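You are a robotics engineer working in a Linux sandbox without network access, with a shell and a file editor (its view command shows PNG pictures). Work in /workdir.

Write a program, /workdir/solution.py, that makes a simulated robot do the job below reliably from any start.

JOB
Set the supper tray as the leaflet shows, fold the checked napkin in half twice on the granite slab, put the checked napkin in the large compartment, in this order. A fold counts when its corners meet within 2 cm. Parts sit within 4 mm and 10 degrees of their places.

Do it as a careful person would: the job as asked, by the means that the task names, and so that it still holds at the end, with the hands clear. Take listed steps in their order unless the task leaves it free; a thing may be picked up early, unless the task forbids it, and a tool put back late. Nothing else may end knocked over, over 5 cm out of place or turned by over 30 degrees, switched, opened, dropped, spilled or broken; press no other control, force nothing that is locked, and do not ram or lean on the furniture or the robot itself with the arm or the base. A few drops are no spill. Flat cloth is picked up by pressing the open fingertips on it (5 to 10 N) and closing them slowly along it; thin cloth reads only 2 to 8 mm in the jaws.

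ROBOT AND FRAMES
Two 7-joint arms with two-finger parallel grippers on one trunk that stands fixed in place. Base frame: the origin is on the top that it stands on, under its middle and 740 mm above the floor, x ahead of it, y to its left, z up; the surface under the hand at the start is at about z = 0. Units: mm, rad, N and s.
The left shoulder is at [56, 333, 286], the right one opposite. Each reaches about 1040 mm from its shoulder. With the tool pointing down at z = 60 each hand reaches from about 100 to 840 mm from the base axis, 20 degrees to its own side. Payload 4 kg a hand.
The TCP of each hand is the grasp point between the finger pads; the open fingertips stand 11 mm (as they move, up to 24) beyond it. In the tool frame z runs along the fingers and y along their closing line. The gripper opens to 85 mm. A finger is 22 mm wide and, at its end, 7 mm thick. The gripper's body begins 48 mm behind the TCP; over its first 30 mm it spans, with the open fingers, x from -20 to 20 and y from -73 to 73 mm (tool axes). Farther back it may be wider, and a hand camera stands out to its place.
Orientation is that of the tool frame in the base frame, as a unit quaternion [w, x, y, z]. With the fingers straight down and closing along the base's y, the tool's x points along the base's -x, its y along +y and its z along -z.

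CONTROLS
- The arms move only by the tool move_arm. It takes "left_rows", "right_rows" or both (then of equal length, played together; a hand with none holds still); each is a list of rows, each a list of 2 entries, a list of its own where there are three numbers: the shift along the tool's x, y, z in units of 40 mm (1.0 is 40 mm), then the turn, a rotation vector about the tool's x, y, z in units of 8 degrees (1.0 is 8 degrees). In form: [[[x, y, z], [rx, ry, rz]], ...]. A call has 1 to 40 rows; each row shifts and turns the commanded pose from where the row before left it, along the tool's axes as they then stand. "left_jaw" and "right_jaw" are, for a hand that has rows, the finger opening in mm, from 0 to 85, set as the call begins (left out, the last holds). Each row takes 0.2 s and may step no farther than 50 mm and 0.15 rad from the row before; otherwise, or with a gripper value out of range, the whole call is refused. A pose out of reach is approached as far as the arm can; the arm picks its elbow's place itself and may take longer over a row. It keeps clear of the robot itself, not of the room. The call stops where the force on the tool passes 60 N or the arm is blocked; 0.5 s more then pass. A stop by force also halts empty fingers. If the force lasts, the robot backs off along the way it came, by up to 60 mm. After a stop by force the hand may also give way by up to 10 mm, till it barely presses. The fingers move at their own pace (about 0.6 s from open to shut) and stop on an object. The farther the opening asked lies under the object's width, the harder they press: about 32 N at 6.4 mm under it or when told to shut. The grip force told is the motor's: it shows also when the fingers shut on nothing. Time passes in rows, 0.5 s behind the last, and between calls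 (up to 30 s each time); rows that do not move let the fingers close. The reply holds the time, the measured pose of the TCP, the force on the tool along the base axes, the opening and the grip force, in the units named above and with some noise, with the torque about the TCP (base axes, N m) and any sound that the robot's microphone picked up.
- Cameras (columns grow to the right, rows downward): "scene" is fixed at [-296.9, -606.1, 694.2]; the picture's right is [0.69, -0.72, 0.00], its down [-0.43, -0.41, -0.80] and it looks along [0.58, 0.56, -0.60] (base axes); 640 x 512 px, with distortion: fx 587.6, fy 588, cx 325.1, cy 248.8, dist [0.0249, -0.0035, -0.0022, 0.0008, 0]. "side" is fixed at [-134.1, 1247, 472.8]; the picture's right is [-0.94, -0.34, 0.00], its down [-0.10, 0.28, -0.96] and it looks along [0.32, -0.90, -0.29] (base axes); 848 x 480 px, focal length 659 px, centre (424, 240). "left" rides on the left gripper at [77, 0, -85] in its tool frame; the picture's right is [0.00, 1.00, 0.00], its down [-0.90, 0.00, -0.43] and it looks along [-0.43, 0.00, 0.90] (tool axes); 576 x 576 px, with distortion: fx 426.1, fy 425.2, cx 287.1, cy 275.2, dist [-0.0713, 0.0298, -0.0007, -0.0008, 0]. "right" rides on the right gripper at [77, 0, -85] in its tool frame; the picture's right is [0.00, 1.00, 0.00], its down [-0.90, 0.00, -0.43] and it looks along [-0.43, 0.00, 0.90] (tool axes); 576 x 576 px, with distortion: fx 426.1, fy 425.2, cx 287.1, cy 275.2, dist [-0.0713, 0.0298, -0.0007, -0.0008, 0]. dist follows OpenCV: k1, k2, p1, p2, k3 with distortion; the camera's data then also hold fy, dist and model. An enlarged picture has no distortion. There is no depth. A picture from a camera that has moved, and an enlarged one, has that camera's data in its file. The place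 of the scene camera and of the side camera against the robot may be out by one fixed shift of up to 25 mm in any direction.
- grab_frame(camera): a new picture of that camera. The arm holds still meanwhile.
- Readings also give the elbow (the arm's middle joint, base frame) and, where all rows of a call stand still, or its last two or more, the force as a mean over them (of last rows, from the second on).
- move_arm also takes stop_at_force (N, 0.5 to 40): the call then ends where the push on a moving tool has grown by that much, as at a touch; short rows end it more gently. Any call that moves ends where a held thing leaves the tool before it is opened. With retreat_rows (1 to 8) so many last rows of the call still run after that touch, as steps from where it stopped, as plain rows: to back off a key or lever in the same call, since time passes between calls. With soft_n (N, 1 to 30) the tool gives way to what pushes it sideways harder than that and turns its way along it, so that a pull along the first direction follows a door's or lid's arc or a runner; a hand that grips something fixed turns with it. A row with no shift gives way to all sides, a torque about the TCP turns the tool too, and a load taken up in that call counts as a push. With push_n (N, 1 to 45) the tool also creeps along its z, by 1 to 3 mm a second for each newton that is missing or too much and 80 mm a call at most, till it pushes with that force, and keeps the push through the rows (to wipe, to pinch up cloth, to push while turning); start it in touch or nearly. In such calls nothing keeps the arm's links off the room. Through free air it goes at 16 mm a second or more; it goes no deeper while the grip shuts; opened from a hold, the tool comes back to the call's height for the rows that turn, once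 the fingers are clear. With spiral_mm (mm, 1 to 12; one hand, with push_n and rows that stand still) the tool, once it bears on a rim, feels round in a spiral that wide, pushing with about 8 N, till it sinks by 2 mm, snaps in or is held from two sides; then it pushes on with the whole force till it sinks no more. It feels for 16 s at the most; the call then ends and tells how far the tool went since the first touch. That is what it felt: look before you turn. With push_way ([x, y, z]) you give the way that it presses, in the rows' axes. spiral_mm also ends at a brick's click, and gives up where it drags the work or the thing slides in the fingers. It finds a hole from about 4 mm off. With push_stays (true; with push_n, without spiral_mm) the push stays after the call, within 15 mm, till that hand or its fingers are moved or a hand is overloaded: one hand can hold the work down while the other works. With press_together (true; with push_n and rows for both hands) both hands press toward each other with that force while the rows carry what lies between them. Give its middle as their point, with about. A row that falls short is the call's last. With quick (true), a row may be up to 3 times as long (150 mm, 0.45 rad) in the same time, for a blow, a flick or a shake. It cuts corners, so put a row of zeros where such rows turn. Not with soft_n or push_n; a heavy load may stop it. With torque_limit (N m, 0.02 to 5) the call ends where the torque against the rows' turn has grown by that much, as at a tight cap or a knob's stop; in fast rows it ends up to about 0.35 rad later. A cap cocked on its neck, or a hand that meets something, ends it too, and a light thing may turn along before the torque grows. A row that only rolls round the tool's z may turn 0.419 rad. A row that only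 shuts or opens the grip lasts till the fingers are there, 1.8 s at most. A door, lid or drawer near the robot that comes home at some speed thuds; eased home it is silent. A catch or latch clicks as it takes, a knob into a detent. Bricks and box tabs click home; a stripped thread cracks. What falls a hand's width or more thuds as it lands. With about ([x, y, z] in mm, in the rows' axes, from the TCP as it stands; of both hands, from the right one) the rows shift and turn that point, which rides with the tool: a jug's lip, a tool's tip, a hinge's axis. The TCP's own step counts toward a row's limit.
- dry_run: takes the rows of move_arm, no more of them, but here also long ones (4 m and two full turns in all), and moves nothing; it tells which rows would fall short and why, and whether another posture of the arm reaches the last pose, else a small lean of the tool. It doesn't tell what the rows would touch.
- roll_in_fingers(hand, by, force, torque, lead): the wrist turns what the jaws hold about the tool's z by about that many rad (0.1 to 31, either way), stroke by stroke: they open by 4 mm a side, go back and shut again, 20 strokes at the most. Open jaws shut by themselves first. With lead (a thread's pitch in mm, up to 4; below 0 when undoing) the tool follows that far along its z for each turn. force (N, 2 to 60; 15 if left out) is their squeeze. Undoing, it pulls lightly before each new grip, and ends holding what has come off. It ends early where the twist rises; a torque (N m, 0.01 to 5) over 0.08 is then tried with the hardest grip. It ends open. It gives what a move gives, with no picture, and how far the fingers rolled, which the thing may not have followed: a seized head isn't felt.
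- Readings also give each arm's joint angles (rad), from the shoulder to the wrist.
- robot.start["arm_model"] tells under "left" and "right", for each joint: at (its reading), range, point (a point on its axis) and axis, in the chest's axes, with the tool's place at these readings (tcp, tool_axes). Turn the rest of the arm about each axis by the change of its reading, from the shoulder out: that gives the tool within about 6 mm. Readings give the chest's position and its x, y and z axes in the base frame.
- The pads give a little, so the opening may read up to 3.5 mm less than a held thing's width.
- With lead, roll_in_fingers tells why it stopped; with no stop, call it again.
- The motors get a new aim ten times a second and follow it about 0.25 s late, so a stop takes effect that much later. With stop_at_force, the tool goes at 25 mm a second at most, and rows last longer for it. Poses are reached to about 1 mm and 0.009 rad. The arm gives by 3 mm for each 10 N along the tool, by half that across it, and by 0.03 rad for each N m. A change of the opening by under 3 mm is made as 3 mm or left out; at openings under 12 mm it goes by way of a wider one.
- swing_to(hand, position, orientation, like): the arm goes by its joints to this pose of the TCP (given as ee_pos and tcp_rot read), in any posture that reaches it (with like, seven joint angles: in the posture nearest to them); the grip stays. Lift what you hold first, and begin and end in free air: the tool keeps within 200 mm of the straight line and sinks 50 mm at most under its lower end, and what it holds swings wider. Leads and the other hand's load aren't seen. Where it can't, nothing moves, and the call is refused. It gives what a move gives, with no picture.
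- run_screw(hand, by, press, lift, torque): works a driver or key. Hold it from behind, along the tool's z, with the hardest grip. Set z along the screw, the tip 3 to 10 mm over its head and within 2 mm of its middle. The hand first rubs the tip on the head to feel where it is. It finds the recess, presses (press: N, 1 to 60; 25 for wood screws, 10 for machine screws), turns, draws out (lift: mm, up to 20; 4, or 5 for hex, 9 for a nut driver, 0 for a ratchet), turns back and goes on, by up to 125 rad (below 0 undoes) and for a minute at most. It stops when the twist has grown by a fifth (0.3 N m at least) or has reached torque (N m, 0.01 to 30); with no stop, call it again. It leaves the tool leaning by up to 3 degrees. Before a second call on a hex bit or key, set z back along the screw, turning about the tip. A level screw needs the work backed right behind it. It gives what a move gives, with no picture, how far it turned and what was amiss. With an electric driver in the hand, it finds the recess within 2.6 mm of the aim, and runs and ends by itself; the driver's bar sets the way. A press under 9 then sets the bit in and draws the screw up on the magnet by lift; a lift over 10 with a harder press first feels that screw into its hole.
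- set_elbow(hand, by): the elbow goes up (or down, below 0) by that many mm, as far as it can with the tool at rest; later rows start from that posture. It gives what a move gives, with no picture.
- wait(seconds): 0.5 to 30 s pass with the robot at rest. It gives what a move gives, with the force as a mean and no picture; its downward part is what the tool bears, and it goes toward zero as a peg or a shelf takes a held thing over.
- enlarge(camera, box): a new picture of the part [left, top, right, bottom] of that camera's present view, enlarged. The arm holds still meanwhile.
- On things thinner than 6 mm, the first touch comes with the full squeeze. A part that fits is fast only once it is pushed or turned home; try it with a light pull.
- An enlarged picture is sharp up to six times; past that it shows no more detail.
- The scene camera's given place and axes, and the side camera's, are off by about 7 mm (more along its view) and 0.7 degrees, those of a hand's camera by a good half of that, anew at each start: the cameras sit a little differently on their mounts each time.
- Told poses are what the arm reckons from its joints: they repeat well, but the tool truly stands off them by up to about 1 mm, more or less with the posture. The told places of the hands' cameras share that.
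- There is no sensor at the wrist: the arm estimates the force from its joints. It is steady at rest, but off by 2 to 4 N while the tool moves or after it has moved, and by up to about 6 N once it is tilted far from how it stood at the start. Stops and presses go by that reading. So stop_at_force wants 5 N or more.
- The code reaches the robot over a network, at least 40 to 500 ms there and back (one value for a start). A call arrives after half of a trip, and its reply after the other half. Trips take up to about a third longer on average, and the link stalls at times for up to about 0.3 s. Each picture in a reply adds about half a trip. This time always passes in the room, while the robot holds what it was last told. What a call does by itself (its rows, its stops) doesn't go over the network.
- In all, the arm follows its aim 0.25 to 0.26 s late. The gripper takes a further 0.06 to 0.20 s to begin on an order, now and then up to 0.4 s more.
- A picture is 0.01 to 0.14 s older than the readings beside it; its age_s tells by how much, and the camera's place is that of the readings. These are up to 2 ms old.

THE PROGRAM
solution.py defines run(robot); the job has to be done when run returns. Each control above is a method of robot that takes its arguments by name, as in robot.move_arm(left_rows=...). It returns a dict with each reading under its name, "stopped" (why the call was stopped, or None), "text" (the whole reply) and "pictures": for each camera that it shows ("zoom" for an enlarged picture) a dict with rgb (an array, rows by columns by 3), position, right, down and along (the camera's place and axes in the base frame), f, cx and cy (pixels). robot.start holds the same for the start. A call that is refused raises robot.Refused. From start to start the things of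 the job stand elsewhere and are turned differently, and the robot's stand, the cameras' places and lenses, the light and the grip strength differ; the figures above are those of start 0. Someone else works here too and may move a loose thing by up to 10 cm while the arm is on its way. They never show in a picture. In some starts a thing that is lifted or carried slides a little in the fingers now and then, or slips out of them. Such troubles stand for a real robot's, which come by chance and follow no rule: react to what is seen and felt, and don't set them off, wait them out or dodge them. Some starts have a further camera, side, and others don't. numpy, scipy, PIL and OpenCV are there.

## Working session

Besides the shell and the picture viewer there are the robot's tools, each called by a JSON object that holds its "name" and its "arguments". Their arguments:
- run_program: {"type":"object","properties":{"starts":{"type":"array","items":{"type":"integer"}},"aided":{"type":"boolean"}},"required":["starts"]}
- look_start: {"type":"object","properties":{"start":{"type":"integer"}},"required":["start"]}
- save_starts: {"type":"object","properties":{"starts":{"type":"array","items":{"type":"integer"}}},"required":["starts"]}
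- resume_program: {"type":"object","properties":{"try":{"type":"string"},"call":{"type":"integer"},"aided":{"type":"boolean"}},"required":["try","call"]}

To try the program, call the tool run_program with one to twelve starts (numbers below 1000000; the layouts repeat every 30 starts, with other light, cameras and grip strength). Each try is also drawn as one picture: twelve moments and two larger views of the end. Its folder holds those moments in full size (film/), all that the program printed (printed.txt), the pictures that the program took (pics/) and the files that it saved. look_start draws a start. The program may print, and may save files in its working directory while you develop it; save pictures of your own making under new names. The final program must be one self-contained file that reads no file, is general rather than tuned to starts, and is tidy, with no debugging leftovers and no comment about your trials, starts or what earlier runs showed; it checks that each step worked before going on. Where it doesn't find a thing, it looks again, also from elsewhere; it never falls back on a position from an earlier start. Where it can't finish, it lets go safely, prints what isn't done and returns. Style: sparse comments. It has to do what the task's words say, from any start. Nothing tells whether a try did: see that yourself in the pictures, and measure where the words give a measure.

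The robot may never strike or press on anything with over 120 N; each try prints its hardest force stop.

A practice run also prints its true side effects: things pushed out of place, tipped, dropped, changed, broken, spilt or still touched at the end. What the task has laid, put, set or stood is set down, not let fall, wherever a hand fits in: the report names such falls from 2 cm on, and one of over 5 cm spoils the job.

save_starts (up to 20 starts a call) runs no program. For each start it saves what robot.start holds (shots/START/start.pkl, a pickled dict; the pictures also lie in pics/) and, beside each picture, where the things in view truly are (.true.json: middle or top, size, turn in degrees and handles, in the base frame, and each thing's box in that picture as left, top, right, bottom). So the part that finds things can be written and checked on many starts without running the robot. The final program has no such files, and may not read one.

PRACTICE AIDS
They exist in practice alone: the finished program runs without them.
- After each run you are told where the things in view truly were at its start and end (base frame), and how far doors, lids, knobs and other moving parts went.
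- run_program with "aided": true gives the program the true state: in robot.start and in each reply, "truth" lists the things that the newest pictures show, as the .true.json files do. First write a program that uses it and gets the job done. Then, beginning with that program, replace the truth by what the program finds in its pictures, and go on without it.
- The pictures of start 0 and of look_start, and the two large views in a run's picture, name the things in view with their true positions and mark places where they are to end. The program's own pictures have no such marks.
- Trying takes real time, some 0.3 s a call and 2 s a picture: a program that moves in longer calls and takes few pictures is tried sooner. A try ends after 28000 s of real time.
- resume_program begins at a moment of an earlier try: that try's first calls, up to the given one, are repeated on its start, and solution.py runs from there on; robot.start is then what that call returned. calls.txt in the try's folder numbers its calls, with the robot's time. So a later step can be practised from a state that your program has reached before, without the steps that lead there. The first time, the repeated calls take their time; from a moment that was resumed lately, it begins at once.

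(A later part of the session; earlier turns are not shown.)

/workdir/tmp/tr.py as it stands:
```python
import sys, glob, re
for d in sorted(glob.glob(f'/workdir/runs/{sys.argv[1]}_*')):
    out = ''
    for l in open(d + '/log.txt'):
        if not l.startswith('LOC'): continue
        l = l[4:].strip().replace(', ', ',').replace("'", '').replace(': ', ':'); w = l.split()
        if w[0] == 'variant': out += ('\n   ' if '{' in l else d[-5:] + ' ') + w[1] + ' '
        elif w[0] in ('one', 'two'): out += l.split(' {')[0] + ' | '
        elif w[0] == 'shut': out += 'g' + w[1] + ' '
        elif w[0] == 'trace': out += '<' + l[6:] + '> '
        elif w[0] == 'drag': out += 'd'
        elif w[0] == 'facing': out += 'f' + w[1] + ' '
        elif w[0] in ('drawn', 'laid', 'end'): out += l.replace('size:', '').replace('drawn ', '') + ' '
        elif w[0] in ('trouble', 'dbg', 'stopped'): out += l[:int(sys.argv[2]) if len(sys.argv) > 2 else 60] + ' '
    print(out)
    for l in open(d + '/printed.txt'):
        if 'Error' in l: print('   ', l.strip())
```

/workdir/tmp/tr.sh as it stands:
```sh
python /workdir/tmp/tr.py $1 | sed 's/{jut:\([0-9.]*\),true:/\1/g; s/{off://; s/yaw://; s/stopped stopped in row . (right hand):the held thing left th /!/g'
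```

```bash
cd /workdir; cat dev/a_motion.py
```

```text
from contextlib import suppress
from copy import copy
from functools import lru_cache, partial
from itertools import product

import cv2
import numpy as np
from scipy import ndimage
from scipy.spatial.transform import Rotation

UP = np.array([0.0, 0.0, 1.0])
TOOL_DOWN = np.diag([-1.0, 1.0, -1.0])
STILL = [[0.0, 0.0, 0.0], [0.0, 0.0, 0.0]]
TIP = 24.0  # closed fingertips beyond the TCP
CAMERA = np.array([77.0, 0.0, -85.0])
MOUNT_GIVE = (2.5, 2.5, 7.0, 0.3, 0.3, 0.3)
CAMERA_AXES = Rotation.from_matrix(np.array([[0, 1, 0], [-0.903, 0, -0.43], [-0.43, 0, 0.903]]).T).as_matrix()

# The tray in its own frame: x runs toward the rings, y toward the largest of them.
TRAY = (165.0, 140.0, 18.0)
TRAY_FLOOR, TRAY_WALL, RING_TOP = 6.0, 6.0, 16.2
RINGS = {"cup": (105.0, 88.0, 36.4), "dish": (105.0, 5.0, 27.0),
         "salt": (86.0, -58.0, 22.5), "pepper": (128.0, -105.0, 22.5)}
WALLS = [(162, 0, 3, 140), (-162, 0, 3, 140), (0, 137, 165, 3), (0, -137, 165, 3),
         (48.5, 0, 2.5, 140), (-58, -76.5, 106, 2.5)]  # middles and half sizes
SPOON_PLACE = (-61.0, -107.0)
COMPARTMENT = (-56.0, 31.0)
SLAB, SLAB_TOP = 193.0, 8.0  # half its side, and its top
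NAPKIN, CLOTH = 323.0, 9.5  # its side, and its top on the slab
CLUTTER_TOP = 36.0
LEAFLET = 210  # half its width


class Trouble(Exception):
    """A step that did not work out."""


def unit(v):
    v = np.asarray(v, float)
    return v / max(np.linalg.norm(v), 1e-9)


def norm(v):
    return float(np.linalg.norm(v))


def at(xy, z):
    return np.array([xy[0], xy[1], z], float)


def heading(v):
    return float(np.degrees(np.arctan2(v[1], v[0])))


def way(degrees):
    return np.array([np.cos(np.radians(degrees)), np.sin(np.radians(degrees)), 0.0])


def wrap(degrees):
    return (degrees + 180.0) % 360.0 - 180.0


def turn(axis, degrees):
    return Rotation.from_rotvec(unit(axis) * np.radians(degrees)).as_matrix()


def tool(yaw, pitch=0.0):
    """Fingers down with the camera facing `yaw`; pitch swings the fingertips that way."""
    return turn(UP, yaw) @ turn([0, -1, 0], pitch) @ TOOL_DOWN


def upright(r):
    """The same turn about the vertical, without its lean."""
    return turn(np.cross(r[:, 2], UP), np.degrees(np.arccos(min(r[2, 2], 1.0)))) @ r


def compose(a, b):
    return a[0] + a[1] @ b[0], a[1] @ b[1]


def inverse(pose):
    return -pose[1].T @ pose[0], pose[1].T


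def raised(pose, by):
    return pose[0] + by * UP, pose[1]


def reach_of_tips(gap):
    return float(np.interp(gap, [0, 20, 40, 60, 85], [23.7, 23.9, 21.9, 18.5, 10.6]))


def disc(radius):
    return cv2.getStructuringElement(cv2.MORPH_ELLIPSE, (2 * radius + 1,) * 2)


def hand_boxes(gap):
    """Fingers, linkage, palm, camera and wrist as boxes in the tool frame."""
    tip, half = reach_of_tips(gap), gap / 2
    finger = [((-11, 11), (half, half + 7.5), (tip - 17, tip)),
              ((-12, 12), (half, half + 19), (tip - 42, tip - 17)),
              ((-19, 19), (half * 0.6, 46 + half * 0.64), (-80, tip - 42))]
    mirrored = [(x, (-y[1], -y[0]), z) for x, y, z in finger]
    return finger + mirrored + [((-32, 32), (-42, 42), (-150, -58)), ((45, 112), (-28, 28), (-135, -68)),
                                ((-46, 46), (-46, 46), (-350, -150)), ((40, 90), (-46, 46), (-190, -140))]


@lru_cache(maxsize=None)
def hand_points(gap):
    points = []
    for box in hand_boxes(gap):
        step = 8 if box[2][1] > -20 else 14 if box[2][1] > -50 else 28
        lines = [np.linspace(a, b, int(np.ceil((b - a) / step)) + 1) for a, b in box]
        points += [p for p in product(*lines) if any(v in ends for v, ends in zip(p, box))]
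    return np.array(points)


def between(a, b, count):
    shares = np.arange(1, count + 1)[:, None] / count
    turns = Rotation.from_rotvec(shares * Rotation.from_matrix(a[1].T @ b[1]).as_rotvec()).as_matrix()
    return list(zip(a[0] + shares * (b[0] - a[0]), a[1] @ turns))


def subdivide(pose, poses, step, twist=0.13):
    """The poses with enough others between them to keep each step short."""
    out = []
    for a, b in zip([pose] + poses, poses):
        angle = np.arccos(np.clip((np.sum(a[1] * b[1]) - 1) / 2, -1, 1))
        out += between(a, b, int(max(1, np.ceil(norm(b[0] - a[0]) / step), np.ceil(angle / twist))))
    return out


def rows_through(pose, poses):
    rows = []
    for (p0, r0), (p, r) in zip([pose] + poses, poses):
        spin = np.degrees(Rotation.from_matrix(r0.T @ r).as_rotvec())
        rows.append([(r0.T @ (p - p0) / 40).tolist(), (spin / 8).tolist()])
    return rows


class Room:
    """What the hands have to keep clear of."""

    def __init__(self):
        self.posts = {"trunk": [((0, 0), 52, 115), ((48, 11), 26, 115), ((48, -11), 26, 115), ((-50, 0), 70, 900)]}
        self.leaflets = []
        self.tray = self.slab = self.clutter = None

    def on_tray(self, xy, z=0.0):
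        return at(self.tray, z) + turn(UP, self.tray[2]) @ at(xy, 0)

    def level(self, point):
        return TRAY_FLOOR * np.all(np.abs((point - at(self.tray, 0)) @ turn(UP, self.tray[2]))[:2] < TRAY[:2])

    def over_tray(self, points):
        """The distance to the tray's walls."""
        local = (points - at(self.tray, 0)) @ turn(UP, self.tray[2])
        aside = np.min([np.maximum(np.abs(local[..., 0] - x) - a, np.abs(local[..., 1] - y) - b)
                        for x, y, a, b in WALLS], axis=0)
        return np.maximum(aside, local[..., 2] - TRAY[2])

    def uneven(self, points):
        """Whether a wall or a ring lies under any of the points."""
        flat = points * [1, 1, 0]
        rings = [np.linalg.norm(flat - self.on_tray(ring), axis=1) - ring[2] for ring in RINGS.values()]
        return np.min([self.over_tray(flat), *rings]) < 3

    def distance(self, points, spare=()):
        x, y, z = points[..., 0], points[..., 1], points[..., 2]
        found = [np.maximum(np.hypot(x - place[0], y - place[1]) - radius, z - top)
                 for name, posts in self.posts.items() if name not in spare for place, radius, top in posts]
        for foot, yaw in self.leaflets:
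            back, aside = (points - foot) @ way(yaw), np.abs((points - foot) @ way(yaw + 90))
            found += [np.maximum.reduce([0.44 * z - 0.9 * back, aside - LEAFLET - 6, z - 268]) - 6, 185 - back]
        if self.tray is not None and "tray" not in spare:
            local = np.abs((points - at(self.tray, 0)) @ turn(UP, self.tray[2]))
            found.append(np.maximum.reduce([local[..., 0] - TRAY[0], local[..., 1] - TRAY[1], z - TRAY[2]]))
        if self.clutter is not None and "clutter" not in spare:
            corner, step, away = self.clutter
            cells = np.clip(np.rint((points[..., :2] - corner) / step).astype(int), 0, np.array(away.shape) - 1)
            found.append(np.maximum(away[cells[..., 0], cells[..., 1]], z - CLUTTER_TOP))
        found.append(z + 999 if "table" in spare else z - 11)
        return np.minimum.reduce(found)

    def clearance(self, poses, gap, spare=(), load=None):
        shape = hand_points(int(np.ceil(gap / 5) * 5))
        shape = shape if load is None else np.vstack([shape, load])
        return min(float(self.distance(shape @ r.T + p, spare).min()) for p, r in poses)


class Chain:
    """Kinematics of one arm, for many postures at once."""

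    def __init__(self, start, side):
        model = start["arm_model"][side]
        origin, chest = np.array(start["chest position"]), np.array(start["chest axes"])
        self.rest = np.array(model["at"])
        self.limits = np.array(model["range"])
        self.points = np.array(model["point"]) @ chest + origin
        self.axes = np.array([unit(a) for a in model["axis"]]) @ chest
        self.tcp = np.array(model["tcp"]) @ chest + origin
        self.frame = Rotation.from_matrix((np.array(model["tool_axes"]) @ chest).T).as_matrix()
        self.skews = [np.cross(np.eye(3), a) for a in self.axes]
        self.base, self.shoulder = self.points[:2]

    def forward(self, q):
        r, t = np.tile(np.eye(3), (len(q), 1, 1)), np.zeros((len(q), 3))
        points, axes = np.zeros((2, len(q), 7, 3))
        for i, k in enumerate(self.skews):
            points[:, i], axes[:, i] = r @ self.points[i] + t, r @ self.axes[i]
            d = (q[:, i] - self.rest[i])[:, None, None]
            r = r @ (np.eye(3) + np.sin(d) * k + (1 - np.cos(d)) * (k @ k))
            t = points[:, i] - r @ self.points[i]
        return r @ self.tcp + t, r @ self.frame, points, axes

    def approach(self, q, pose, rounds):
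        """Least joint motion toward a pose, as the arm's own controller goes."""
        for i in range(rounds + 1):
            p, r, points, axes = self.forward(q)
            error = np.hstack([(pose[0] - p) / 300,
                               Rotation.from_matrix(pose[1] @ r.transpose(0, 2, 1)).as_rotvec()])
            if i == rounds:
                return q, np.linalg.norm(error, axis=1) * 300, points
            jac = np.concatenate([np.cross(axes, p[:, None] - points) / 300, axes], axis=2)
            gram = jac.transpose(0, 2, 1) @ jac + 1e-4 * np.eye(6)
            dq = (jac @ np.linalg.solve(gram, error[..., None]))[..., 0]
            q = q + dq / np.maximum(1, np.abs(dq).max(axis=1, keepdims=True) / 0.4)

    def strain(self, q, miss, points):
        """0 for an easy posture; 1 and more is not to be used."""
        room = np.minimum(q - self.limits[:, 0], self.limits[:, 1] - q)
        room[:, 3] = np.minimum(room[:, 3], (q[:, 3] - 0.25) / 2)
        tight = np.array([0.35, 0.25, 0.35, 0.03, 0.35, 0.08, 0.35])
        easy = np.array([0.9, 0.8, 0.9, 0.14, 0.9, 0.3, 0.8])
        joints = np.clip((easy - room) / (easy - tight), 0, None).max(axis=1)
        elbow = np.clip((520 - points[:, 3, 2]) / 260, 0, None)
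        return np.maximum.reduce([joints, elbow, np.clip(miss / 2 - 0.5, 0, None)])

    def stretch(self, pose):
        """A quick guess at the strain, from the wrist's distance to the shoulder."""
        span = norm(pose[0] - 310 * pose[1][:, 2] - self.shoulder)
        return max((330 - span) / 85, (span - 620) / 95, 0)

    def eased(self, pose, least=262):
        """The pose, leant about the fingertips no more than the arm's length asks for."""
        tip, back = pose[0] + TIP * pose[1][:, 2], -pose[1][:, 2]
        home, length = self.shoulder - tip, 310 + TIP
        span = np.clip(norm(length * back - home), least, 702)
        wanted = np.arccos(np.clip((home @ home + length ** 2 - span ** 2) / (2 * length * norm(home)), -1, 1))
        r = turn(np.cross(home, back), np.degrees(wanted - np.arccos(unit(home) @ back))) @ pose[1]
        return tip - TIP * r[:, 2], r

    def postures(self, pose):
        wrist = pose[0] - 310 * pose[1][:, 2] - self.base
        lean = heading(np.cross(self.axes[1], UP))
        q1 = self.rest[0] + np.radians(wrap(heading(wrist) - lean)) * np.sign(self.axes[0, 2])
        seeds = np.array([[q1 + 0.5 * s * k, 0.6, s, 1.6, 0.0, q6, q7] for s, k in
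                          ((0, 0), (0.7, 1), (0.7, -1), (-0.7, 1), (-0.7, -1))
                          for q6 in (0.9, -0.4) for q7 in (-1.5, 1.5)])
        q, miss, points = self.approach(seeds, pose, 22)
        q = np.radians(wrap(np.degrees(q)))
        return q[(self.strain(q, miss, points) < 1) & (q[:, 1] > -0.6)]

    def follow(self, q, poses, spare=0):
        """The worst strain on the way through the poses but the first few, from each posture in q."""
        worst = np.zeros(len(q))
        for i, pose in enumerate(poses):
            before = q
            q, miss, points = self.approach(q, pose, 2)
            if i < min(spare, len(poses) - 1):
                continue
            jump = np.clip(np.abs(q - before).max(axis=1) / 0.35 - 1, 0, None)
            worst = np.maximum.reduce([worst, self.strain(q, miss, points), jump])
            if worst.min() >= 1:
                break
        return worst

    def plan(self, poses, near):
        """The posture from which the poses are followed best, and its strain."""
        q = self.postures(poses[0])
        if not len(q):
            return None, np.inf
        strain = self.follow(q, subdivide(poses[0], poses, 40))
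        rank = strain + 0.02 * np.linalg.norm(q - near, axis=1) + 0.08 * np.abs(q[:, 2]) + 9 * (strain >= 1)
        best = int(np.argmin(rank))
        return q[best], float(strain[best])


class Hand:
    """One arm with its gripper and camera."""

    def __init__(self, robot, readings, room, side):
        self.robot, self.readings, self.room, self.side = robot, readings, room, side
        self.chain = Chain(robot.start, side)
        self.mount, self.wood, self.calibrated = np.zeros(6), None, False
        room.posts[side] = [(self.chain.base, 55, 360)]

    def read(self, name):
        return np.array(self.readings[f"{self.side}_{name}"], float)

    @property
    def pose(self):
        w, x, y, z = self.read("tcp_rot")
        return self.read("ee_pos"), Rotation.from_quat([x, y, z, w]).as_matrix()

    @property
    def joints(self):
        return self.read("joint angles")

    @property
    def gap(self):
        return float(self.read("finger_gap"))

    def call(self, control, **arguments):
        reply = getattr(self.robot, control)(**arguments)
        self.readings.update(reply)
        return reply

    def rows(self, rows, jaw=None, **options):
        if jaw is not None:
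            options[f"{self.side}_jaw"] = float(np.clip(jaw, 0, 85))
        return self.call("move_arm", **{f"{self.side}_rows": rows}, **options)

    def stay(self, count=1, **options):
        return self.rows([STILL] * count, **options)

    def move(self, poses, step=40.0, settle=0, **options):
        """Through the poses in straight lines; returns why it was stopped, or None."""
        poses = subdivide(self.pose, poses, step) + poses[-1:] * settle
        rows = rows_through(self.pose, poses)
        for i in range(0, len(rows), 40):
            reply = self.rows(rows[i:i + 40], **options)
            if reply["stopped"]:
                return reply["stopped"]
            if "out of reach" in reply["text"] and norm(self.pose[0] - poses[:i + 40][-1][0]) > 4:
                return "out of reach"
        return None

    def swing(self, pose, q):
        x, y, z, w = Rotation.from_matrix(pose[1]).as_quat()
        try:
            return not self.call("swing_to", hand=self.side, position=pose[0].tolist(),
                                 orientation=[w, x, y, z], like=q.tolist())["stopped"]
        except self.robot.Refused:
            return False

    def polar(self, pose):
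        """A pose as seen from the arm's base: bearing, radius, height, yaw and lean."""
        p, r = pose
        bearing = heading(p - self.chain.base)
        r = turn(UP, -bearing) @ r
        lean = unit(np.cross(r[:, 2], UP)) * np.degrees(np.arccos(np.clip(-r[2, 2], -1, 1)))
        yaw = heading((turn(lean, -norm(lean)) @ r)[:, 0])
        return np.array([bearing, norm((p - self.chain.base)[:2]), p[2], yaw, lean[0], lean[1]])

    def cartesian(self, polar):
        bearing, radius, z, yaw, *lean = polar
        return (at(self.chain.base + radius * way(bearing), z),
                turn(UP, bearing) @ turn([*lean, 0], norm(lean)) @ tool(yaw + 180))

    def arc(self, a, b):
        count = int(np.abs((b - a) / [8, 80, 80, 20, 12, 12]).max()) + 1
        return [self.cartesian(a + (b - a) * i / count) for i in range(count + 1)]

    def travel(self, poses, jaw=None):
        """Takes the empty hand to the first pose, in a posture that can follow the others."""
        gap = max(self.gap, jaw or 0)
        here, there = self.polar(self.pose), self.polar(poses[0])
        limit = np.clip(self.chain.plan(poses, self.joints)[1] + 0.15, 0.6, 0.97)
        margin = min(15, self.room.clearance([self.pose, poses[0]], gap) - 2)

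        def over(polar, z, radii=None):
            radius, lean = (polar[1], polar[4:]) if radii is None else (np.clip(polar[1], *radii), (0, 0))
            return np.array([polar[0], radius, max(z, polar[2]), polar[3], *lean])

        def free(path):
            return self.room.clearance(subdivide(path[0], path, 30), gap) > margin

        def climbs(polar):
            paths = [self.arc(over(polar, min(polar[2] + 70, 190)), over(polar, 350, radii))
                     for radii in ((340, 480), (250, 480), (0, 600))]
            paths.append([self.cartesian(over(polar, 200))])
            return [path for path in paths if free([self.cartesian(polar)] + path)]

        outs, backs = climbs(here), [path[::-1] + poses[:1] for path in climbs(there)]
        paths = [self.arc(over(here, z), over(there, z)) + poses[:1] for z in (100, 150, 230, 330)]
        paths += [out + self.arc(self.polar(out[-1]), self.polar(back[0])) + back for out, back in zip(outs[:1], backs)]
        for path in paths:
            steps = subdivide(self.pose, path + poses[1:], 40)
            if free([self.pose] + path) and self.chain.follow(self.joints[None], steps, 3)[0] < limit:
                break
        else:
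            plans = [(*self.chain.plan(back + poses[1:], self.joints), back) for back in backs]
            plans = [plan for plan in plans if plan[0] is not None]
            if not outs or not plans:
                raise Trouble("no free way for the arm")
            q, _, path = min(plans, key=lambda plan: max(plan[1], 0.99))
            self.move(outs[0])
            for yaw in (0, 90, -90, None):
                if self.swing(path[0], q):
                    break
                if yaw is None:
                    raise Trouble("the arm can't swing there")
                between = self.cartesian([np.clip((here[0] + there[0]) / 2, -45, 45), 420, 400, yaw, 0, 0])
                self.swing(between, self.chain.plan([between], (q + self.joints) / 2)[0])
        stop = self.move(path, step=45, jaw=jaw)
        if stop:
            raise Trouble(f"the arm was stopped on its way: {stop}")

    def park(self):
        rest = self.cartesian([105 if self.side == "left" else -105, 400, 350, 0, 0, 0])
        if norm(self.pose[0] - rest[0]) > 30:
            self.travel([rest])

    def back_off(self, jaw, by):
        """Opens the fingers where they are and takes them straight up."""
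        self.stay(jaw=jaw)
        self.move([raised(self.pose, by)], step=20)

    def let_go(self):
        """Sets down whatever the fingers still hold."""
        if self.read("grasp_force") > 5:
            self.move([(at(self.pose[0], TIP), self.pose[1])], step=10, stop_at_force=6)
            self.back_off(self.gap + 20, 90)

    def easiest(self, options, gap, spare=(), margin=4.0):
        """Of (cost, poses, ...) options the best one that is free and in reach, or None."""
        best, least = None, np.inf
        for option in sorted(options, key=lambda o: o[0]):
            if option[0] >= least:
                break
            if self.room.clearance(option[1], gap, spare) > margin:
                strain = self.chain.plan(option[1], self.joints)[1]
                if strain < 0.95 and option[0] + max(strain - 0.3, 0) < least:
                    best, least = option, option[0] + max(strain - 0.3, 0)
        return best

    def reach(self, options, jaw, spare=()):
        """Goes to the beginning of the easiest path, and gives that path."""
        best = self.easiest(options, jaw, ("table", "clutter", *spare))
        if best is None:
            raise Trouble("the arm can't reach there")
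        self.travel(best[1], jaw=jaw)
        return best[1]

    def drag(self, point, shift, alongs, spins=(0,), jaw=80, spare=()):
        """Draws and turns a flat thing with two fingertips on its top, in line with one of `alongs`."""
        options = []
        for along, flip, spin in product(alongs, (90, -90), spins):
            path = [(point + share * shift + (reach_of_tips(jaw) + z) * UP, tool(heading(along) + flip + share * spin))
                    for share, z in ((0, 45), (0, 3), (0.33, 0), (0.67, 0), (1, 0), (1, 45))]
            path = [self.chain.eased(pose, 280) for pose in path] if jaw < 20 else path
            options.append((abs(self.polar(path[0])[3] - self.polar(self.pose)[3]) / 900, path))
        path = self.reach(options, jaw, spare)
        self.move(path[1:2], step=20)
        force = float(np.clip(4 + self.read("ft_force")[2], 3, 14))
        self.stay(3, push_n=force)
        for _ in range(3):
            done = np.argmin([norm((p - self.pose[0])[:2]) + 100 * norm(r - self.pose[1]) for p, r in path[1:4]])
            rest = [(at(p, self.pose[0][2]), r) for p, r in path[2 + done:5]]
            if not self.move(rest, step=8, settle=1, push_n=force):
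                break
        self.move([raised(self.pose, 45)], step=25)

    def picture(self):
        return View(self.call("grab_frame", camera=self.side)["pictures"][self.side], self)

    def look_at(self, target, distance, yaws=range(0, 360, 30), leans=(0, 12, 25, 40), raise_by=12.0):
        """A picture with the target above the fingers, from as nearly overhead as can be."""
        aside = np.cross(UP, unit(at(target - self.chain.base, 0)))
        options = []
        for yaw, lean, sign in product(yaws, leans, (-1, 1)):
            if lean or sign > 0:
                tilt = turn(aside, sign * lean)
                r = tilt @ tool(yaw, raise_by - 25.5)
                p = target + distance * tilt[:, 2] - r @ CAMERA
                spin = abs(self.polar((p, r))[3] - self.polar(self.pose)[3])
                options.append((lean / 60 + spin / 900, [(p, r)]))
        best = self.easiest(options, 85, margin=22)
        if best is None:
            raise Trouble("no place to look from")
        self.travel(best[1], jaw=85)
        return self.picture()
```

```bash
cd /workdir; for n in 053 054 055 056 057 058 059 060; do echo "== $n"; bash tmp/tr.sh $n 2>/dev/null | sed 's/g[0-9.]* one.*two/two/' | cut -c1-210; done
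```

```text
== 053
13321 1 two [2,-2] [6,-3] [-1,4] sp 10 t35 | 
   {} [2,-2] [6,-3] [-1,4] sp 10 t34 {jut:10.9} f179 g2.9 laid [-5,-3] [-9,-5] [-11,9] sp 14 t41 [2,9],[158,157]} 
   {jut:17,deep:12,land:42} [-1,-3] [-8,-5] [-10,9] sp 15 t36 {jut:17.6} f179 g2.9 laid [-4,-5] [-23,-9] [-32,4] sp 32 t51 [-7,0],[149,158]} 
   {jut:9,deep:3,jaw:48,L:2} [-1,-3] [-20,-3] [-24,10] sp 26 t43 {jut:7.3} f-91 g3.2 laid [-3,0] [5,-20] [-24,-61] sp 66 t41 [-3,0],[155,159]} 
13353 3 two [2,1] [7,-1] [2,7] sp 9 t35 | 
   {jut:17,deep:12,land:42} [4,-2] [9,-3] [4,5] sp 9 t37 {jut:17.3} f179 g2.7 laid [0,-2] [0,-6] [-10,-1] sp 11 t34 [8,7],[158,159]} 
   {jut:9,deep:3,jaw:48,L:2} [0,-1] [1,-5] [-9,0] sp 11 t31 {jut:9.1} f179 g2.7 laid [-4,-1] [-5,-7] [-16,1] sp 16 t39 [-1,0],[160,158]} 
   {L:1} [-2,-1] [-3,-6] [-14,2] sp 14 t31 {jut:14.5} f-91 g2.4 laid [-2,5] [13,3] [-2,-8] sp 19 t40 [2,1],[155,163]} 
13410 0 two [-1,7] [0,1] [-7,0] sp 9 t31 | 
   {L:1} [1,6] [1,1] [-6,1] sp 9 t32 {jut:11.6} f-91 g2.8 laid [3,10] [26,22] [1,11] sp 34 t28 [6,3],[168,159]} 
   {} [3,10] [27,22] [2,12] sp 35 t29 {jut:11.2} f-91 g2.8 laid [1,11] [35,26] [14,24] sp 44 t28 [-2,10],[172,162]} 
   {jut:17,deep:12,land:42} [1,10] [35,26] [15,23] sp 44 t29 {jut:16.4} f-91 g2.8 laid [2,12] [34,36] [26,32] sp 50 t24 [4,12],[171,170]} 
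13442 2 two [-3,7] [0,-2] [-6,-6] sp 13 t29 | 
   {} [-3,7] [-1,-2] [-7,-5] sp 13 t31 {jut:11.1} f-91 g3.0 laid [-3,8] [18,20] [2,12] sp 27 t33 [4,2],[167,166]} 
   {jut:17,deep:12,land:42} [-3,8] [20,19] [3,12] sp 28 t27 {jut:16.2} f-91 g2.2 laid [-4,7] [29,30] [-8,16] sp 42 t42 [-6,5],[165,163]} 
   {jut:9,deep:3,jaw:48,L:2} [-3,8] [31,29] [-6,17] sp 42 t34 {jut:8.5} f-91 g2.2 laid [-11,9] [19,27] [-24,17] sp 43 t43 [1,-5],[160,163]} 
13483 13 two [0,6] [2,2] [-3,2] sp 6 t30 | 
   {jut:17,deep:12,land:42} [1,7] [3,2] [-2,3] sp 7 t31 {jut:17.0} f-91 g7.5 laid [1,8] [-15,-17] [-10,9] sp 30 t40 [-8,-1],[160,153]} 
   {jut:9,deep:3,jaw:48,L:2} [-2,7] [-11,-22] [-12,3] sp 30 t37 {jut:9.4} f-91 g2.9 laid [-9,10] [-43,-17] [-48,-4] sp 48 t47 [3,-12],[144,161]} 
13507 7 two [-2,3] [-4,-2] [-13,-7] sp 15 t32 | 
   {jut:9,deep:3,jaw:48,L:2} [-2,4] [-4,-1] [-14,-4] sp 15 t33 {jut:9.3} f-91 g2.4 laid [2,13] [3,8] [-55,3] sp 58 t37 [1,8],[157,156]} 
13536 6 !two [6,-4] [5,-2] [5,19] sp 23 t28 | 
   {L:1} [6,-4] [5,-1] [4,20] sp 24 t29 {jut:11.5} f179 g2.9 laid [5,-5] [12,-3] [6,15] sp 20 t33 [9,3],[161,162]} 
   {} !![5,-4] [12,-2] [6,16] sp 20 t33 {jut:11.0} f179 g3.2 laid [2,-5] [3,-10] [-9,10] sp 23 t32 [6,-1],[159,159]} 
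   {jut:17,deep:12,land:42} [3,-5] [4,-9] [-7,11] sp 23 t30 {jut:17.5} f-91 g2.9 laid [5,3] [4,6] [-15,-41] sp 51 t41 [-3,0],[159,163]} 
13564 4 two [-3,-2] [8,-3] [-2,0] sp 11 t35 | 
   {} [-3,-3] [9,-3] [-1,0] sp 12 t35 {jut:12.6} f179 g2.5 laid [-3,-4] [27,12] [-22,13] sp 49 t41 [8,11],[169,157]} 
== 054
13483 13 
   {inset:68,zoom:[4,7]} [-1,-7] [-2,-2] [4,-3] sp 7 t30 {jut:15.2} f-91 g3.6 
    KeyError: 'scene'
== 055
13483 13 
   {edge:4,inset:45,zoom:[4,7]} [6,-1] [2,-3] [3,2] sp 6 t30 {jut:15.5} f-91 g2.9 
    KeyError: 'scene'
== 056
13483 13 
   {inset:68,zoom:[4,7]} [-1,-7] [-3,-2] [3,-3] sp 7 t30 {jut:15.9} f-91 g3.6 <1/5/8/3 7/7/29/11 4/9/41/4 3/8/48/3 4/7/44/4 6/7/35/2 10/6/39/3 7/13/9/7 5/10/16/4 3/10/11/5 3/8/13/6> laid [-6,-9] [-19,-12] [-13,
   {inset:68,ct:-25,L:2,zoom:[4,7]} [-4,-10] [-16,-15] [-10,-16] sp 22 t26 {jut:16.2} f-91 g2.9 <4/8/11/5 2/8/14/3 15/18/39/30 21/22/42/33 17/18/39/36 17/20/35/33 20/22/33/33 10/12/23/21 1/6/14/17 7/11/39/22 11
== 057
13483 13 
   {edge:4,inset:45,zoom:[4,7]} [7,-1] [2,-4] [3,2] sp 7 t30 {jut:15.5} f-91 g2.9 <2/4/10/41 4/2/9/42 2/3/7/43 2/3/8/42 2/3/8/43 2/3/8/42 2/3/7/42 2/3/7/42 2/3/7/42 3/2/9/41 2/5/9/38> laid [6,-2] [3,-3] [6,13] 
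   {edge:4,inset:58,zoom:[4,7]} [6,-2] [3,-3] [5,6] sp 9 t31 {jut:16.6} f-91 g10.4 [6,-3] [1,-2] [3,5] sp 9 t30 {jut:19.8} f-91 g4.0 <3/2/12/6 5/3/13/5 3/2/13/4 3/2/13/5 3/2/13/4 3/2/13/5 3/2/13/5 4/2/13/5 4/2/
   {edge:4,inset:50,ct:-20,L:2,zoom:[4,7]} [5,-6] [5,-6] [18,13] sp 23 t31 {jut:15.4} f-91 g4.0 <6/9/12/16 4/9/12/16 6/9/16/14 7/11/16/14 7/10/16/14 7/10/15/14 6/10/15/14 7/10/16/15 6/10/16/14 6/10/13/15 6/11/1
== 058
13681 1 dtwo [-3,-2] [6,0] [-5,2] sp 11 t50 | d
   {jut:16,zoom:1} [1,4] [-4,-3] [5,3] sp 11 t39 14.4[(10,11),(9,10),(14,10),(5,9)]} f179 g2.4 laid [0,0] [-4,-9] [60,92] sp 119 t40 [11,-5],35,[182,164]} 
13713 3 dtwo [-2,1] [4,-4] [0,1] sp 8 t34 | d
   {jut:22,zoom:1} [2,0] [-5,0] [1,0] sp 7 t34 21.6[(18,10),(16,10),(23,8),(17,7)]} f179 g3.1 laid [2,1] [0,1] [0,1] sp 2 t35 [21,2],45,[158,161]} 
   {jut:28} dd[3,1] [1,0] [2,1] sp 3 t35 27.4[(28,9),(25,8),(27,5),(26,1)]} f179 g3.1 laid [2,0] [-4,0] [15,3] sp 19 t36 [12,-1],-41,[159,164]} 
   {jut:16,zoom:1} d[4,0] [-1,-1] [33,2] sp 34 t36 12.8[(13,11),(9,10),(14,3),(-20,9)]} f-133 g3.1 laid [-1,-1] [-10,-10] [9,21] sp 36 t29 [18,-8],9,[162,166]} 
13763 23 dtwo [-4,3] [-2,-2] [-11,-7] sp 13 t31 | d
   {jut:28,zoom:1} [4,1] [0,3] [4,14] sp 15 t33 24.9[(25,10),(21,9),(25,7),(21,6)]} f-91 g8.0 d[4,-4] [5,-3] [28,8] sp 29 t34 31.8[(42,4),(38,1),(37,1),(14,1)]} f-91 g3.2 laid [1,-1] [3,0] [31,7] sp 32 t36 [4,3
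   {jut:16} d[5,-1] [6,0] [30,9] sp 32 t36 12.7[(22,12),(17,4),(16,5),(-9,9)]} f-91 g3.5 laid [11,-3] [22,2] [34,13] sp 37 t34 [10,-3],-26,[160,159]} 
13770 0 dtwo [2,5] [3,2] [-2,9] sp 9 t31 | d
   {jut:16,zoom:1} [0,-5] [-2,-3] [5,-8] sp 9 t32 14.5[(34,2),(34,2),(36,1),(29,1)]} f-91 g3.2 laid [1,-8] [4,-13] [9,-19] sp 21 t32 [7,4],-24,[156,159]} 
   {jut:22} d[1,-8] [5,-12] [9,-17] sp 19 t32 18.6[(42,1),(41,2),(37,1),(33,1)]} f-91 g3.6 laid [1,-9] [6,-9] [66,-16] sp 68 t33 [0,2],-22,[159,159]} 
13802 2 dtwo [-2,9] [1,3] [-4,1] sp 9 t30 | d
   {jut:22,zoom:1} [7,-5] [1,-4] [3,0] sp 9 t30 21.8[(19,9),(12,10),(18,8),(16,7)]} f-90 g3.2 laid [6,-5] [4,-3] [24,6] sp 25 t30 [19,5],-43,[161,160]} 
   {jut:28} d[6,-5] [6,-3] [28,6] sp 29 t30 26.8[(35,8),(29,9),(29,1),(7,1)]} f-91 g3.6 laid [3,-5] [12,2] [46,1] sp 46 t28 [9,6],-38,[161,159]} 
13843 13 ddtwo [-1,6] [-2,0] [-8,1] sp 9 t32 | d
   {jut:28,zoom:1} d[3,-5] [2,-1] [9,1] sp 9 t32 25.8[(52,2),(49,1),(50,1),(43,1)]} f-91 g2.3 [2,-7] [4,-7] [3,3] sp 10 t32 32.5[(57,1),(55,2),(53,1),(53,1)]} f-91 g3.6 laid [18,-18] [24,-15] [32,13] sp 35 t40 
   {jut:16} d[20,-14] [27,-11] [29,19] sp 35 t40 15.2[(31,9),(11,8),(4,8),(2,9)]} f-91 g2.9 laid [25,-12] [23,-9] [22,-18] sp 28 t37 [-1,-7],-14,[149,159]} 
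   {jut:22,zoom:1} dd[28,-2] [32,5] [34,-3] sp 34 t47 24.7[(22,11),(-6,17),(-10,9),(-12,9)]} f-46 g3.1 laid [-4,-15] [17,-4] [10,-9] sp 24 t35 [13,0],14,[158,146]} 
13867 7 dtwo [-2,5] [1,3] [-6,0] sp 8 t31 | d
   {jut:16,zoom:1} d[5,-3] [1,-4] [6,2] sp 8 t31 14.9[(29,8),(24,8),(28,6),(23,4)]} f-91 g3.1 laid [5,-1] [10,5] [24,14] sp 28 t30 [13,4],-34,[157,160]} 
   {jut:22} ddd[4,0] [6,4] [30,17] sp 34 t26 22.3[(21,23),(17,21),(15,8),(-9,9)]} f-91 g2.3 d[5,-2] [7,-2] [1,13] sp 16 t26 30.2[(40,9),(35,9),(33,1),(39,1)]} f-91 g4.0 laid [4,1] [-4,6] [49,20] sp 55 t29 [2,-1
13896 6 dtwo [0,0] [7,-6] [1,-1] sp 9 t65 | d
   {jut:22,zoom:1} [0,0] [-10,1] [-1,1] sp 10 t51 20.8[(12,11),(12,10),(22,8),(13,7)]} f179 g10.5 d[1,-2] [4,0] [22,0] sp 22 t48 26.6[(24,14),(23,13),(20,1),(2,1)]} f179 g3.6 laid [-1,0] [-4,-2] [43,5] sp 47 t4
13924 4 dddtwo [14,7] [14,0] [15,20] sp 25 t37 | d
   {jut:28,zoom:1} [-5,-14] [-10,-9] [2,-24] sp 24 t38 24.8[(15,10),(20,9),(25,7),(13,7)]} f179 g2.9 laid [-5,-16] [-7,-15] [3,-26] sp 26 t37 [17,3],-45,[162,159]} 
   {jut:16} d[-6,-16] [-7,-15] [2,-27] sp 27 t37 15.2[(7,11),(12,11),(13,5),(4,8)]} f179 g2.9 laid [-11,-17] [-16,-16] [76,47] sp 112 t36 [8,0],32,[196,156]} 
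13961 11 dtwo [-5,5] [-1,3] [-8,-3] sp 9 t30 | d
   {jut:16,zoom:1} [7,-2] [3,-3] [4,7] sp 10 t31 19.5[(17,10),(10,10),(15,9),(13,6)]} f-91 g3.2 laid [7,-1] [4,-5] [26,2] sp 26 t34 [17,-2],-41,[159,158]} 
   {jut:22} d[7,-1] [6,-3] [25,6] sp 26 t34 25.4[(26,6),(19,7),(20,1),(1,1)]} f-92 g4.0 laid [6,-2] [5,-8] [15,1] sp 15 t30 [14,5],41,[161,157]} 
   {jut:28,zoom:1} d[5,-4] [3,-8] [29,-1] sp 29 t30 27.4[(34,10),(29,9),(31,1),(5,1)]} f-46 g3.2 laid [-2,-3] [-4,4] [4,-14] sp 20 t27 [2,2],19,[158,163]} 
13985 5 dtwo [-1,-6] [8,-10] [-3,-6] sp 13 t36 | d
   {jut:22,zoom:1} [-3,5] [-13,3] [-2,7] sp 13 t38 22.9[(10,11),(13,10),(23,8),(12,7)]} f179 g2.9 laid [-6,3] [-14,2] [15,8] sp 30 t31 [23,0],44,[164,161]} 
   {jut:28} d[-5,3] [-11,2] [16,8] sp 28 t31 26.6[(12,12),(18,10),(24,1),(-3,9)]} f180 g3.1 laid [-8,2] [-19,8] [28,3] sp 47 t31 [21,9],35,[168,162]} 
14018 8 dtwo [-4,5] [1,1] [-7,-4] sp 9 t29 | d!
   {jut:28,zoom:1} [7,-1] [0,-2] [3,7] sp 9 t29 27.9[(27,9),(21,9),(28,7),(24,4)]} f-91 g9.1 d[1,-2] [0,-3] [35,-2] sp 35 t32 33.6[(37,1),(36,2),(37,1),(2,1)]} f-91 g3.6 laid [-1,-6] [-2,-8] [43,0] sp 46 t29 [8
== 059
14041 1 dtwo [1,-2] [9,-4] [3,6] sp 12 t42 | d
   {jut:11,inset:42} d[0,-4] [-2,-12] [7,-6] sp 12 t43 10.8[(8,12),(8,11),(10,10),(1,9)]} f179 g2.8 laid [-1,-5] [-7,-11] [5,-7] sp 13 t47 [-1,26],-2,[115,161]} 
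14073 3 ddtwo [-2,-2] [8,-10] [2,-4] sp 13 t58 | d
   {jut:14,inset:42} d[-1,2] [-9,-8] [-3,-2] sp 13 t55 13.0[(8,11),(9,10),(17,9),(11,8)]} f179 g3.2 laid [-3,0] [-15,-8] [-3,-3] sp 17 t46 [-6,16],-2,[145,163]} 
   {jut:17,inset:52} d!d[-1,-1] [-12,-11] [-1,-3] sp 16 t43 16.5[(5,12),(6,11),(17,9),(6,8)]} f179 g3.2 laid [-1,0] [-16,-10] [0,-2] sp 19 t37 [5,1],11,[165,144]} 
   {jut:11,inset:62} d[-2,2] [-18,-2] [1,3] sp 20 t41 9.9[(5,11),(7,10),(23,5),(4,8)]} f-91 g2.4 dd[-2,1] [-19,0] [-2,3] sp 19 t38 15.7[(8,10),(10,10),(27,4),(10,8)]} f-91 g3.2 laid [0,-1] [6,-18] [-1,0] sp 19 
14123 23 dtwo [-2,6] [-1,2] [-8,2] sp 8 t32 | d
   {jut:17,inset:42} d[7,1] [3,1] [3,7] sp 8 t33 16.6[(19,8),(12,9),(16,7),(16,5)]} f-91 g10.8 ddd[7,-1] [4,0] [4,6] sp 8 t33 18.9[(22,6),(15,7),(18,5),(18,3)]} f-91 g4.8 dd[8,-6] [8,-5] [8,-1] sp 10 t34 12.0[(
14130 0 dtwo [0,6] [-3,-3] [-8,-3] sp 12 t31 | d
   {jut:11,inset:52} dd[6,-2] [-2,3] [0,8] sp 12 t32 10.0[(13,11),(7,10),(15,9),(13,8)]} f-91 g2.8 laid [6,-3] [-1,3] [1,9] sp 13 t36 [5,2],2,[158,161]} 
   {jut:14,inset:62} d[7,-3] [0,2] [1,8] sp 13 t36 11.8[(18,10),(11,9),(18,6),(17,6)]} f-91 g2.8 laid [6,-5] [0,-1] [5,5] sp 10 t35 [5,1],3,[158,161]} 
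   {jut:17,inset:42} d[6,-5] [0,-1] [4,5] sp 10 t36 16.2[(21,10),(15,9),(21,7),(17,7)]} f-91 g3.2 laid [5,-4] [2,-1] [9,1] sp 9 t30 [0,-1],2,[166,157]} 
14162 2 dtwo [-4,5] [0,-1] [-7,-6] sp 11 t29 | d!
   {jut:14,inset:52} d[5,3] [0,0] [-3,8] sp 9 t29 13.1[(16,10),(11,10),(16,8),(19,5)]} f-91 g3.1 laid [4,2] [-1,1] [-2,11] sp 11 t25 [3,2],2,[160,158]} 
   {jut:17,inset:62} dd[4,2] [-1,1] [-1,11] sp 11 t29 17.0[(25,8),(21,8),(26,6),(26,3)]} f-91 g3.1 laid [3,0] [-4,5] [1,13] sp 13 t34 [9,2],6,[163,158]} 
   {jut:11,inset:42} dd[3,-1] [-2,-2] [4,3] sp 8 t27 12.8[(22,8),(19,8),(24,3),(18,1)]} f-91 g10.9 ddd[0,1] [-4,-2] [1,0] sp 5 t28 13.6[(19,4),(19,3),(23,1),(18,1)]} f-91 g9.9 ddd[5,-4] [3,-10] [6,-5] sp 10 t29
14203 13 dtwo [-3,2] [-25,-9] [-32,-9] sp 34 t30 | d
   {jut:17,inset:52} d[3,3] [-5,26] [-4,33] sp 33 t28 15.6[(12,10),(9,7),(17,8),(17,7)]} f-91 g4.0 laid [4,1] [-5,25] [-3,34] sp 34 t28 [12,-5],5,[160,165]} 
14227 7 dtwo [0,7] [-5,1] [-13,-5] sp 18 t36 | d
   {jut:11,inset:62} d[8,-2] [3,3] [-2,11] sp 16 t36 10.8[(16,11),(8,10),(13,8),(18,6)]} f-91 g2.8 laid [10,-3] [0,6] [-3,15] sp 22 t33 [5,-3],-3,[161,145]} 
   {jut:14,inset:42} d[9,-4] [-1,5] [-3,15] sp 22 t33 13.6[(18,11),(9,10),(18,8),(20,6)]} f-91 g2.8 laid [9,-5] [1,4] [14,22] sp 27 t35 [6,-1],4,[140,159]} 
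   {jut:17,inset:52} dddd[18,-4] [9,-5] [4,5] sp 18 t30 16.2[(5,11),(-13,12),(-4,12),(1,9)]} f-91 g2.8 laid [13,-3] [7,-2] [5,9] sp 14 t46 [5,-31],-13,[165,113]} 
14256 6 dtwo [-3,-5] [6,-9] [-7,-5] sp 14 t33 | d
   {jut:14,inset:62} d[-5,2] [-9,-7] [-4,6] sp 14 t32 14.4[(10,11),(15,8),(19,6),(14,6)]} f180 g3.3 laid [-4,0] [-9,-8] [-2,10] sp 19 t31 [9,6],1,[161,161]} 
   {jut:17,inset:42} d[-3,0] [-9,-8] [-2,10] sp 19 t31 16.2[(13,10),(16,7),(22,4),(15,5)]} f180 g3.0 laid [0,-3] [-196,6] t45 [-21,17],1,[117,195]} 
14284 4 dddtwo [2,-2] [6,-1] [4,14] sp 16 t33 | d
   {jut:17,inset:62} d[-2,-3] [0,-8] [14,-5] sp 16 t32 18.1[(20,10),(22,8),(19,8),(6,8)]} f179 g12.0 dd[-2,-6] [0,-10] [14,-8] sp 16 t32 20.5[(21,7),(23,4),(21,4),(7,8)]} f179 g3.5 laid [-2,-4] [1,-6] [119,11] 
14321 11 dtwo [1,8] [-2,5] [-5,9] sp 10 t32 | d
   {jut:11,inset:42} dd[7,-2] [4,1] [9,4] sp 10 t33 11.5[(17,10),(10,10),(13,9),(8,8)]} f-90 g2.7 laid [8,-3] [3,1] [8,0] sp 9 t30 [5,1],7,[160,159]} 
   {jut:14,inset:52} dd[11,-8] [8,-8] [12,-10] sp 16 t32 14.2[(21,9),(10,9),(13,8),(9,8)]} f-90 g2.3 dd[9,-7] [5,-5] [8,-7] sp 11 t31 19.4[(30,7),(21,8),(25,6),(22,5)]} f-90 g2.7 laid [9,-7] [5,-7] [7,-3] sp 11
   {jut:17,inset:62} d[7,-8] [3,-8] [5,-4] sp 11 t32 16.7[(32,1),(25,5),(29,2),(27,1)]} f-90 g3.0 laid [1,-5] [2,-5] [5,3] sp 9 t31 [8,4],8,[161,156]} 
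14345 5 dtwo [-1,1] [2,-9] [-2,-1] sp 10 t47 | d
   {jut:14,inset:42} dd[2,0] [-8,-4] [0,0] sp 11 t48 13.3[(10,11),(8,10),(18,9),(10,8)]} f179 g2.7 laid [3,-3] [-15,-1] [-4,2] sp 18 t46 [-5,18],3,[165,118]} 
14378 8 dtwo [-2,8] [0,3] [-8,-3] sp 13 t35 | d
   {jut:17,inset:42} d[8,-1] [3,-1] [-1,7] sp 12 t35 16.7[(20,9),(12,10),(17,9),(21,5)]} f-91 g3.2 laid [8,-5] [2,4] [10,14] sp 19 t29 [6,-3],7,[159,159]} 
   {jut:11,inset:52} dd[7,-5] [4,-1] [8,6] sp 11 t28 11.3[(22,10),(15,9),(18,5),(14,7)]} f-91 g2.8 laid [4,-3] [3,-1] [48,26] sp 55 t41 [0,9],6,[150,164]} 
== 060
14401 1 dtwo [-7,-3] [7,-12] [-87,-42] sp 98 t40 | d!
   {jut:10,inset:56,deep:14} d[7,3] [-5,12] [92,47] sp 104 t41 10.5[(-83,11),(14,31),(2,10),(9,9)]} f179 g11.6 dd[8,2] [-4,13] [94,50] sp 107 t39 12.4[(-83,11),(16,26),(4,10),(12,9)]} f179 g2.9 g2.9 laid [18,-1
14433 3 dtwo [-3,-5] [17,-2] [5,-9] sp 20 t37 | d
   {jut:13,inset:56,deep:14} d[3,5] [-16,1] [-5,7] sp 19 t37 12.2[(10,12),(20,13),(2,10),(4,9)]} f179 g2.7 g2.7 laid [6,1] [-10,-5] [3,1] sp 17 t39 [1,0],-2,[157,160]} 
   {jut:10,inset:66,deep:14} d[6,1] [-10,-4] [2,3] sp 17 t34 9.0[(0,12),(12,9),(-4,10),(2,9)]} f-91 g2.3 dd[6,3] [-8,-3] [5,4] sp 15 t35 11.2[(4,12),(16,12),(3,10),(8,9)]} f-91 g2.7 g2.7 laid [-3,8] [5,-9] [-1,
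14483 23 dtwo [-4,-5] [-25,-2] [-27,-8] sp 28 t28 | d
   {jut:10,inset:66,deep:14} d![4,5] [26,2] [28,6] sp 29 t27 10.8[(-13,12),(-11,10),(11,9),(15,5)]} f-91 g2.1 dd[6,4] [30,-3] [34,1] sp 34 t28 10.4[(-14,12),(-10,11),(14,10),(20,6)]} f-91 g2.1 dd[6,4] [31,-4] [
14490 0 ddtwo [-6,-4] [-20,-2] [-25,-1] sp 25 t38 | d
   {jut:13,inset:66,deep:14} d[5,5] [20,3] [25,2] sp 25 t38 12.1[(-6,13),(-1,11),(14,10),(19,4)]} f-91 g2.7 g3.7 laid [28,-19] [41,-24] [44,-22] sp 49 t33 [-2,-2],2,[154,160]} 
14522 2 dtwo [-5,-4] [-27,0] [-31,-3] sp 31 t27 | d
   {jut:10,inset:56,deep:14} d[5,4] [27,1] [31,3] sp 31 t27 9.7[(-17,13),(-13,11),(9,11),(14,8)]} f-91 g2.0 dd[6,2] [31,-7] [37,-5] sp 37 t28 12.4[(-14,13),(-8,11),(16,10),(22,3)]} f-91 g2.0 dd[6,1] [31,-7] [37
14563 13 dtwo [-8,-4] [202,-30] t41 | trouble the napkin doesnt lie as it should,it measures 160 b 
14587 7 d!two [-9,-3] [220,-26] t48 | trouble the napkin doesnt lie as it should,it measures 159 b 
14616 6 dtwo [-6,-2] [26,4] [14,2] sp 33 t36 | d
   {jut:13,inset:66,deep:14} d[6,2] [-25,-5] [-13,-2] sp 32 t35 13.2[(7,21),(19,7),(-12,10),(-6,9)]} f180 g2.0 dd[6,2] [-20,-5] [-8,-5] sp 27 t36 16.0[(10,15),(22,9),(-4,10),(2,9)]} f180 g2.9 g3.2 laid [6,-1] [
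   {jut:10,inset:56,deep:14} d[6,0] [-21,-10] [-8,-12] sp 29 t36 9.5[(2,15),(15,8),(-12,10),(-6,9)]} f-91 g2.0 dd[5,0] [-9,-7] [2,-15] sp 16 t34 11.7[(9,18),(20,20),(6,10),(11,9)]} f-91 g2.9 g3.6 laid [4,6] [12
14644 4 dtwo [-1,-7] [5,5] [-92,-57] sp 115 t41 | d!
   {jut:10,inset:56,deep:14} dd[1,6] [-4,-7] [88,68] sp 118 t40 9.4[(-77,11),(15,20),(10,10),(11,9)]} f179 g2.5 g2.5 laid [19,-17] [-176,-133] t49 [-25,6],-1,[134,203]} 
14681 11 dtwo [-12,-1] [-10,-9] [-29,4] sp 29 t42 | d
   {jut:13,inset:56,deep:14} dd[12,1] [10,9] [32,-7] sp 33 t30 13.0[(-14,12),(8,15),(6,11),(18,4)]} f-91 g2.6 g2.6 laid [10,0] [-243,16] t51 [-29,-13],-7,[202,130]} 
14705 5 dtwo [-5,-7] [15,-4] [4,-1] sp 20 t36 | d
   {jut:10,inset:66,deep:14} d[6,7] [-13,3] [-3,1] sp 19 t35 9.9[(8,21),(18,21),(-1,10),(5,9)]} f179 g2.6 g2.6 laid [3,4] [-11,-8] [0,-11] sp 18 t35 [5,-4],3,[162,163]} 
   {jut:13,inset:56,deep:14} d[3,5] [-11,-8] [0,-11] sp 19 t35 11.4[(4,10),(15,10),(1,10),(4,9)]} f-92 g2.6 g2.6 laid [-2,1] [9,-11] [11,0] sp 16 t31 [2,-4],1,[162,161]} 
14738 8 dtwo [-9,-1] [-14,5] [-29,9] sp 30 t32 | d
   {jut:13,inset:66,deep:14} dd[9,2] [15,-5] [31,-11] sp 33 t30 12.1[(-10,13),(5,11),(11,10),(20,5)]} f-91 g2.7 g3.4 laid [12,-5] [21,-14] [38,-19] sp 42 t34 [0,-4],0,[160,156]} 
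```

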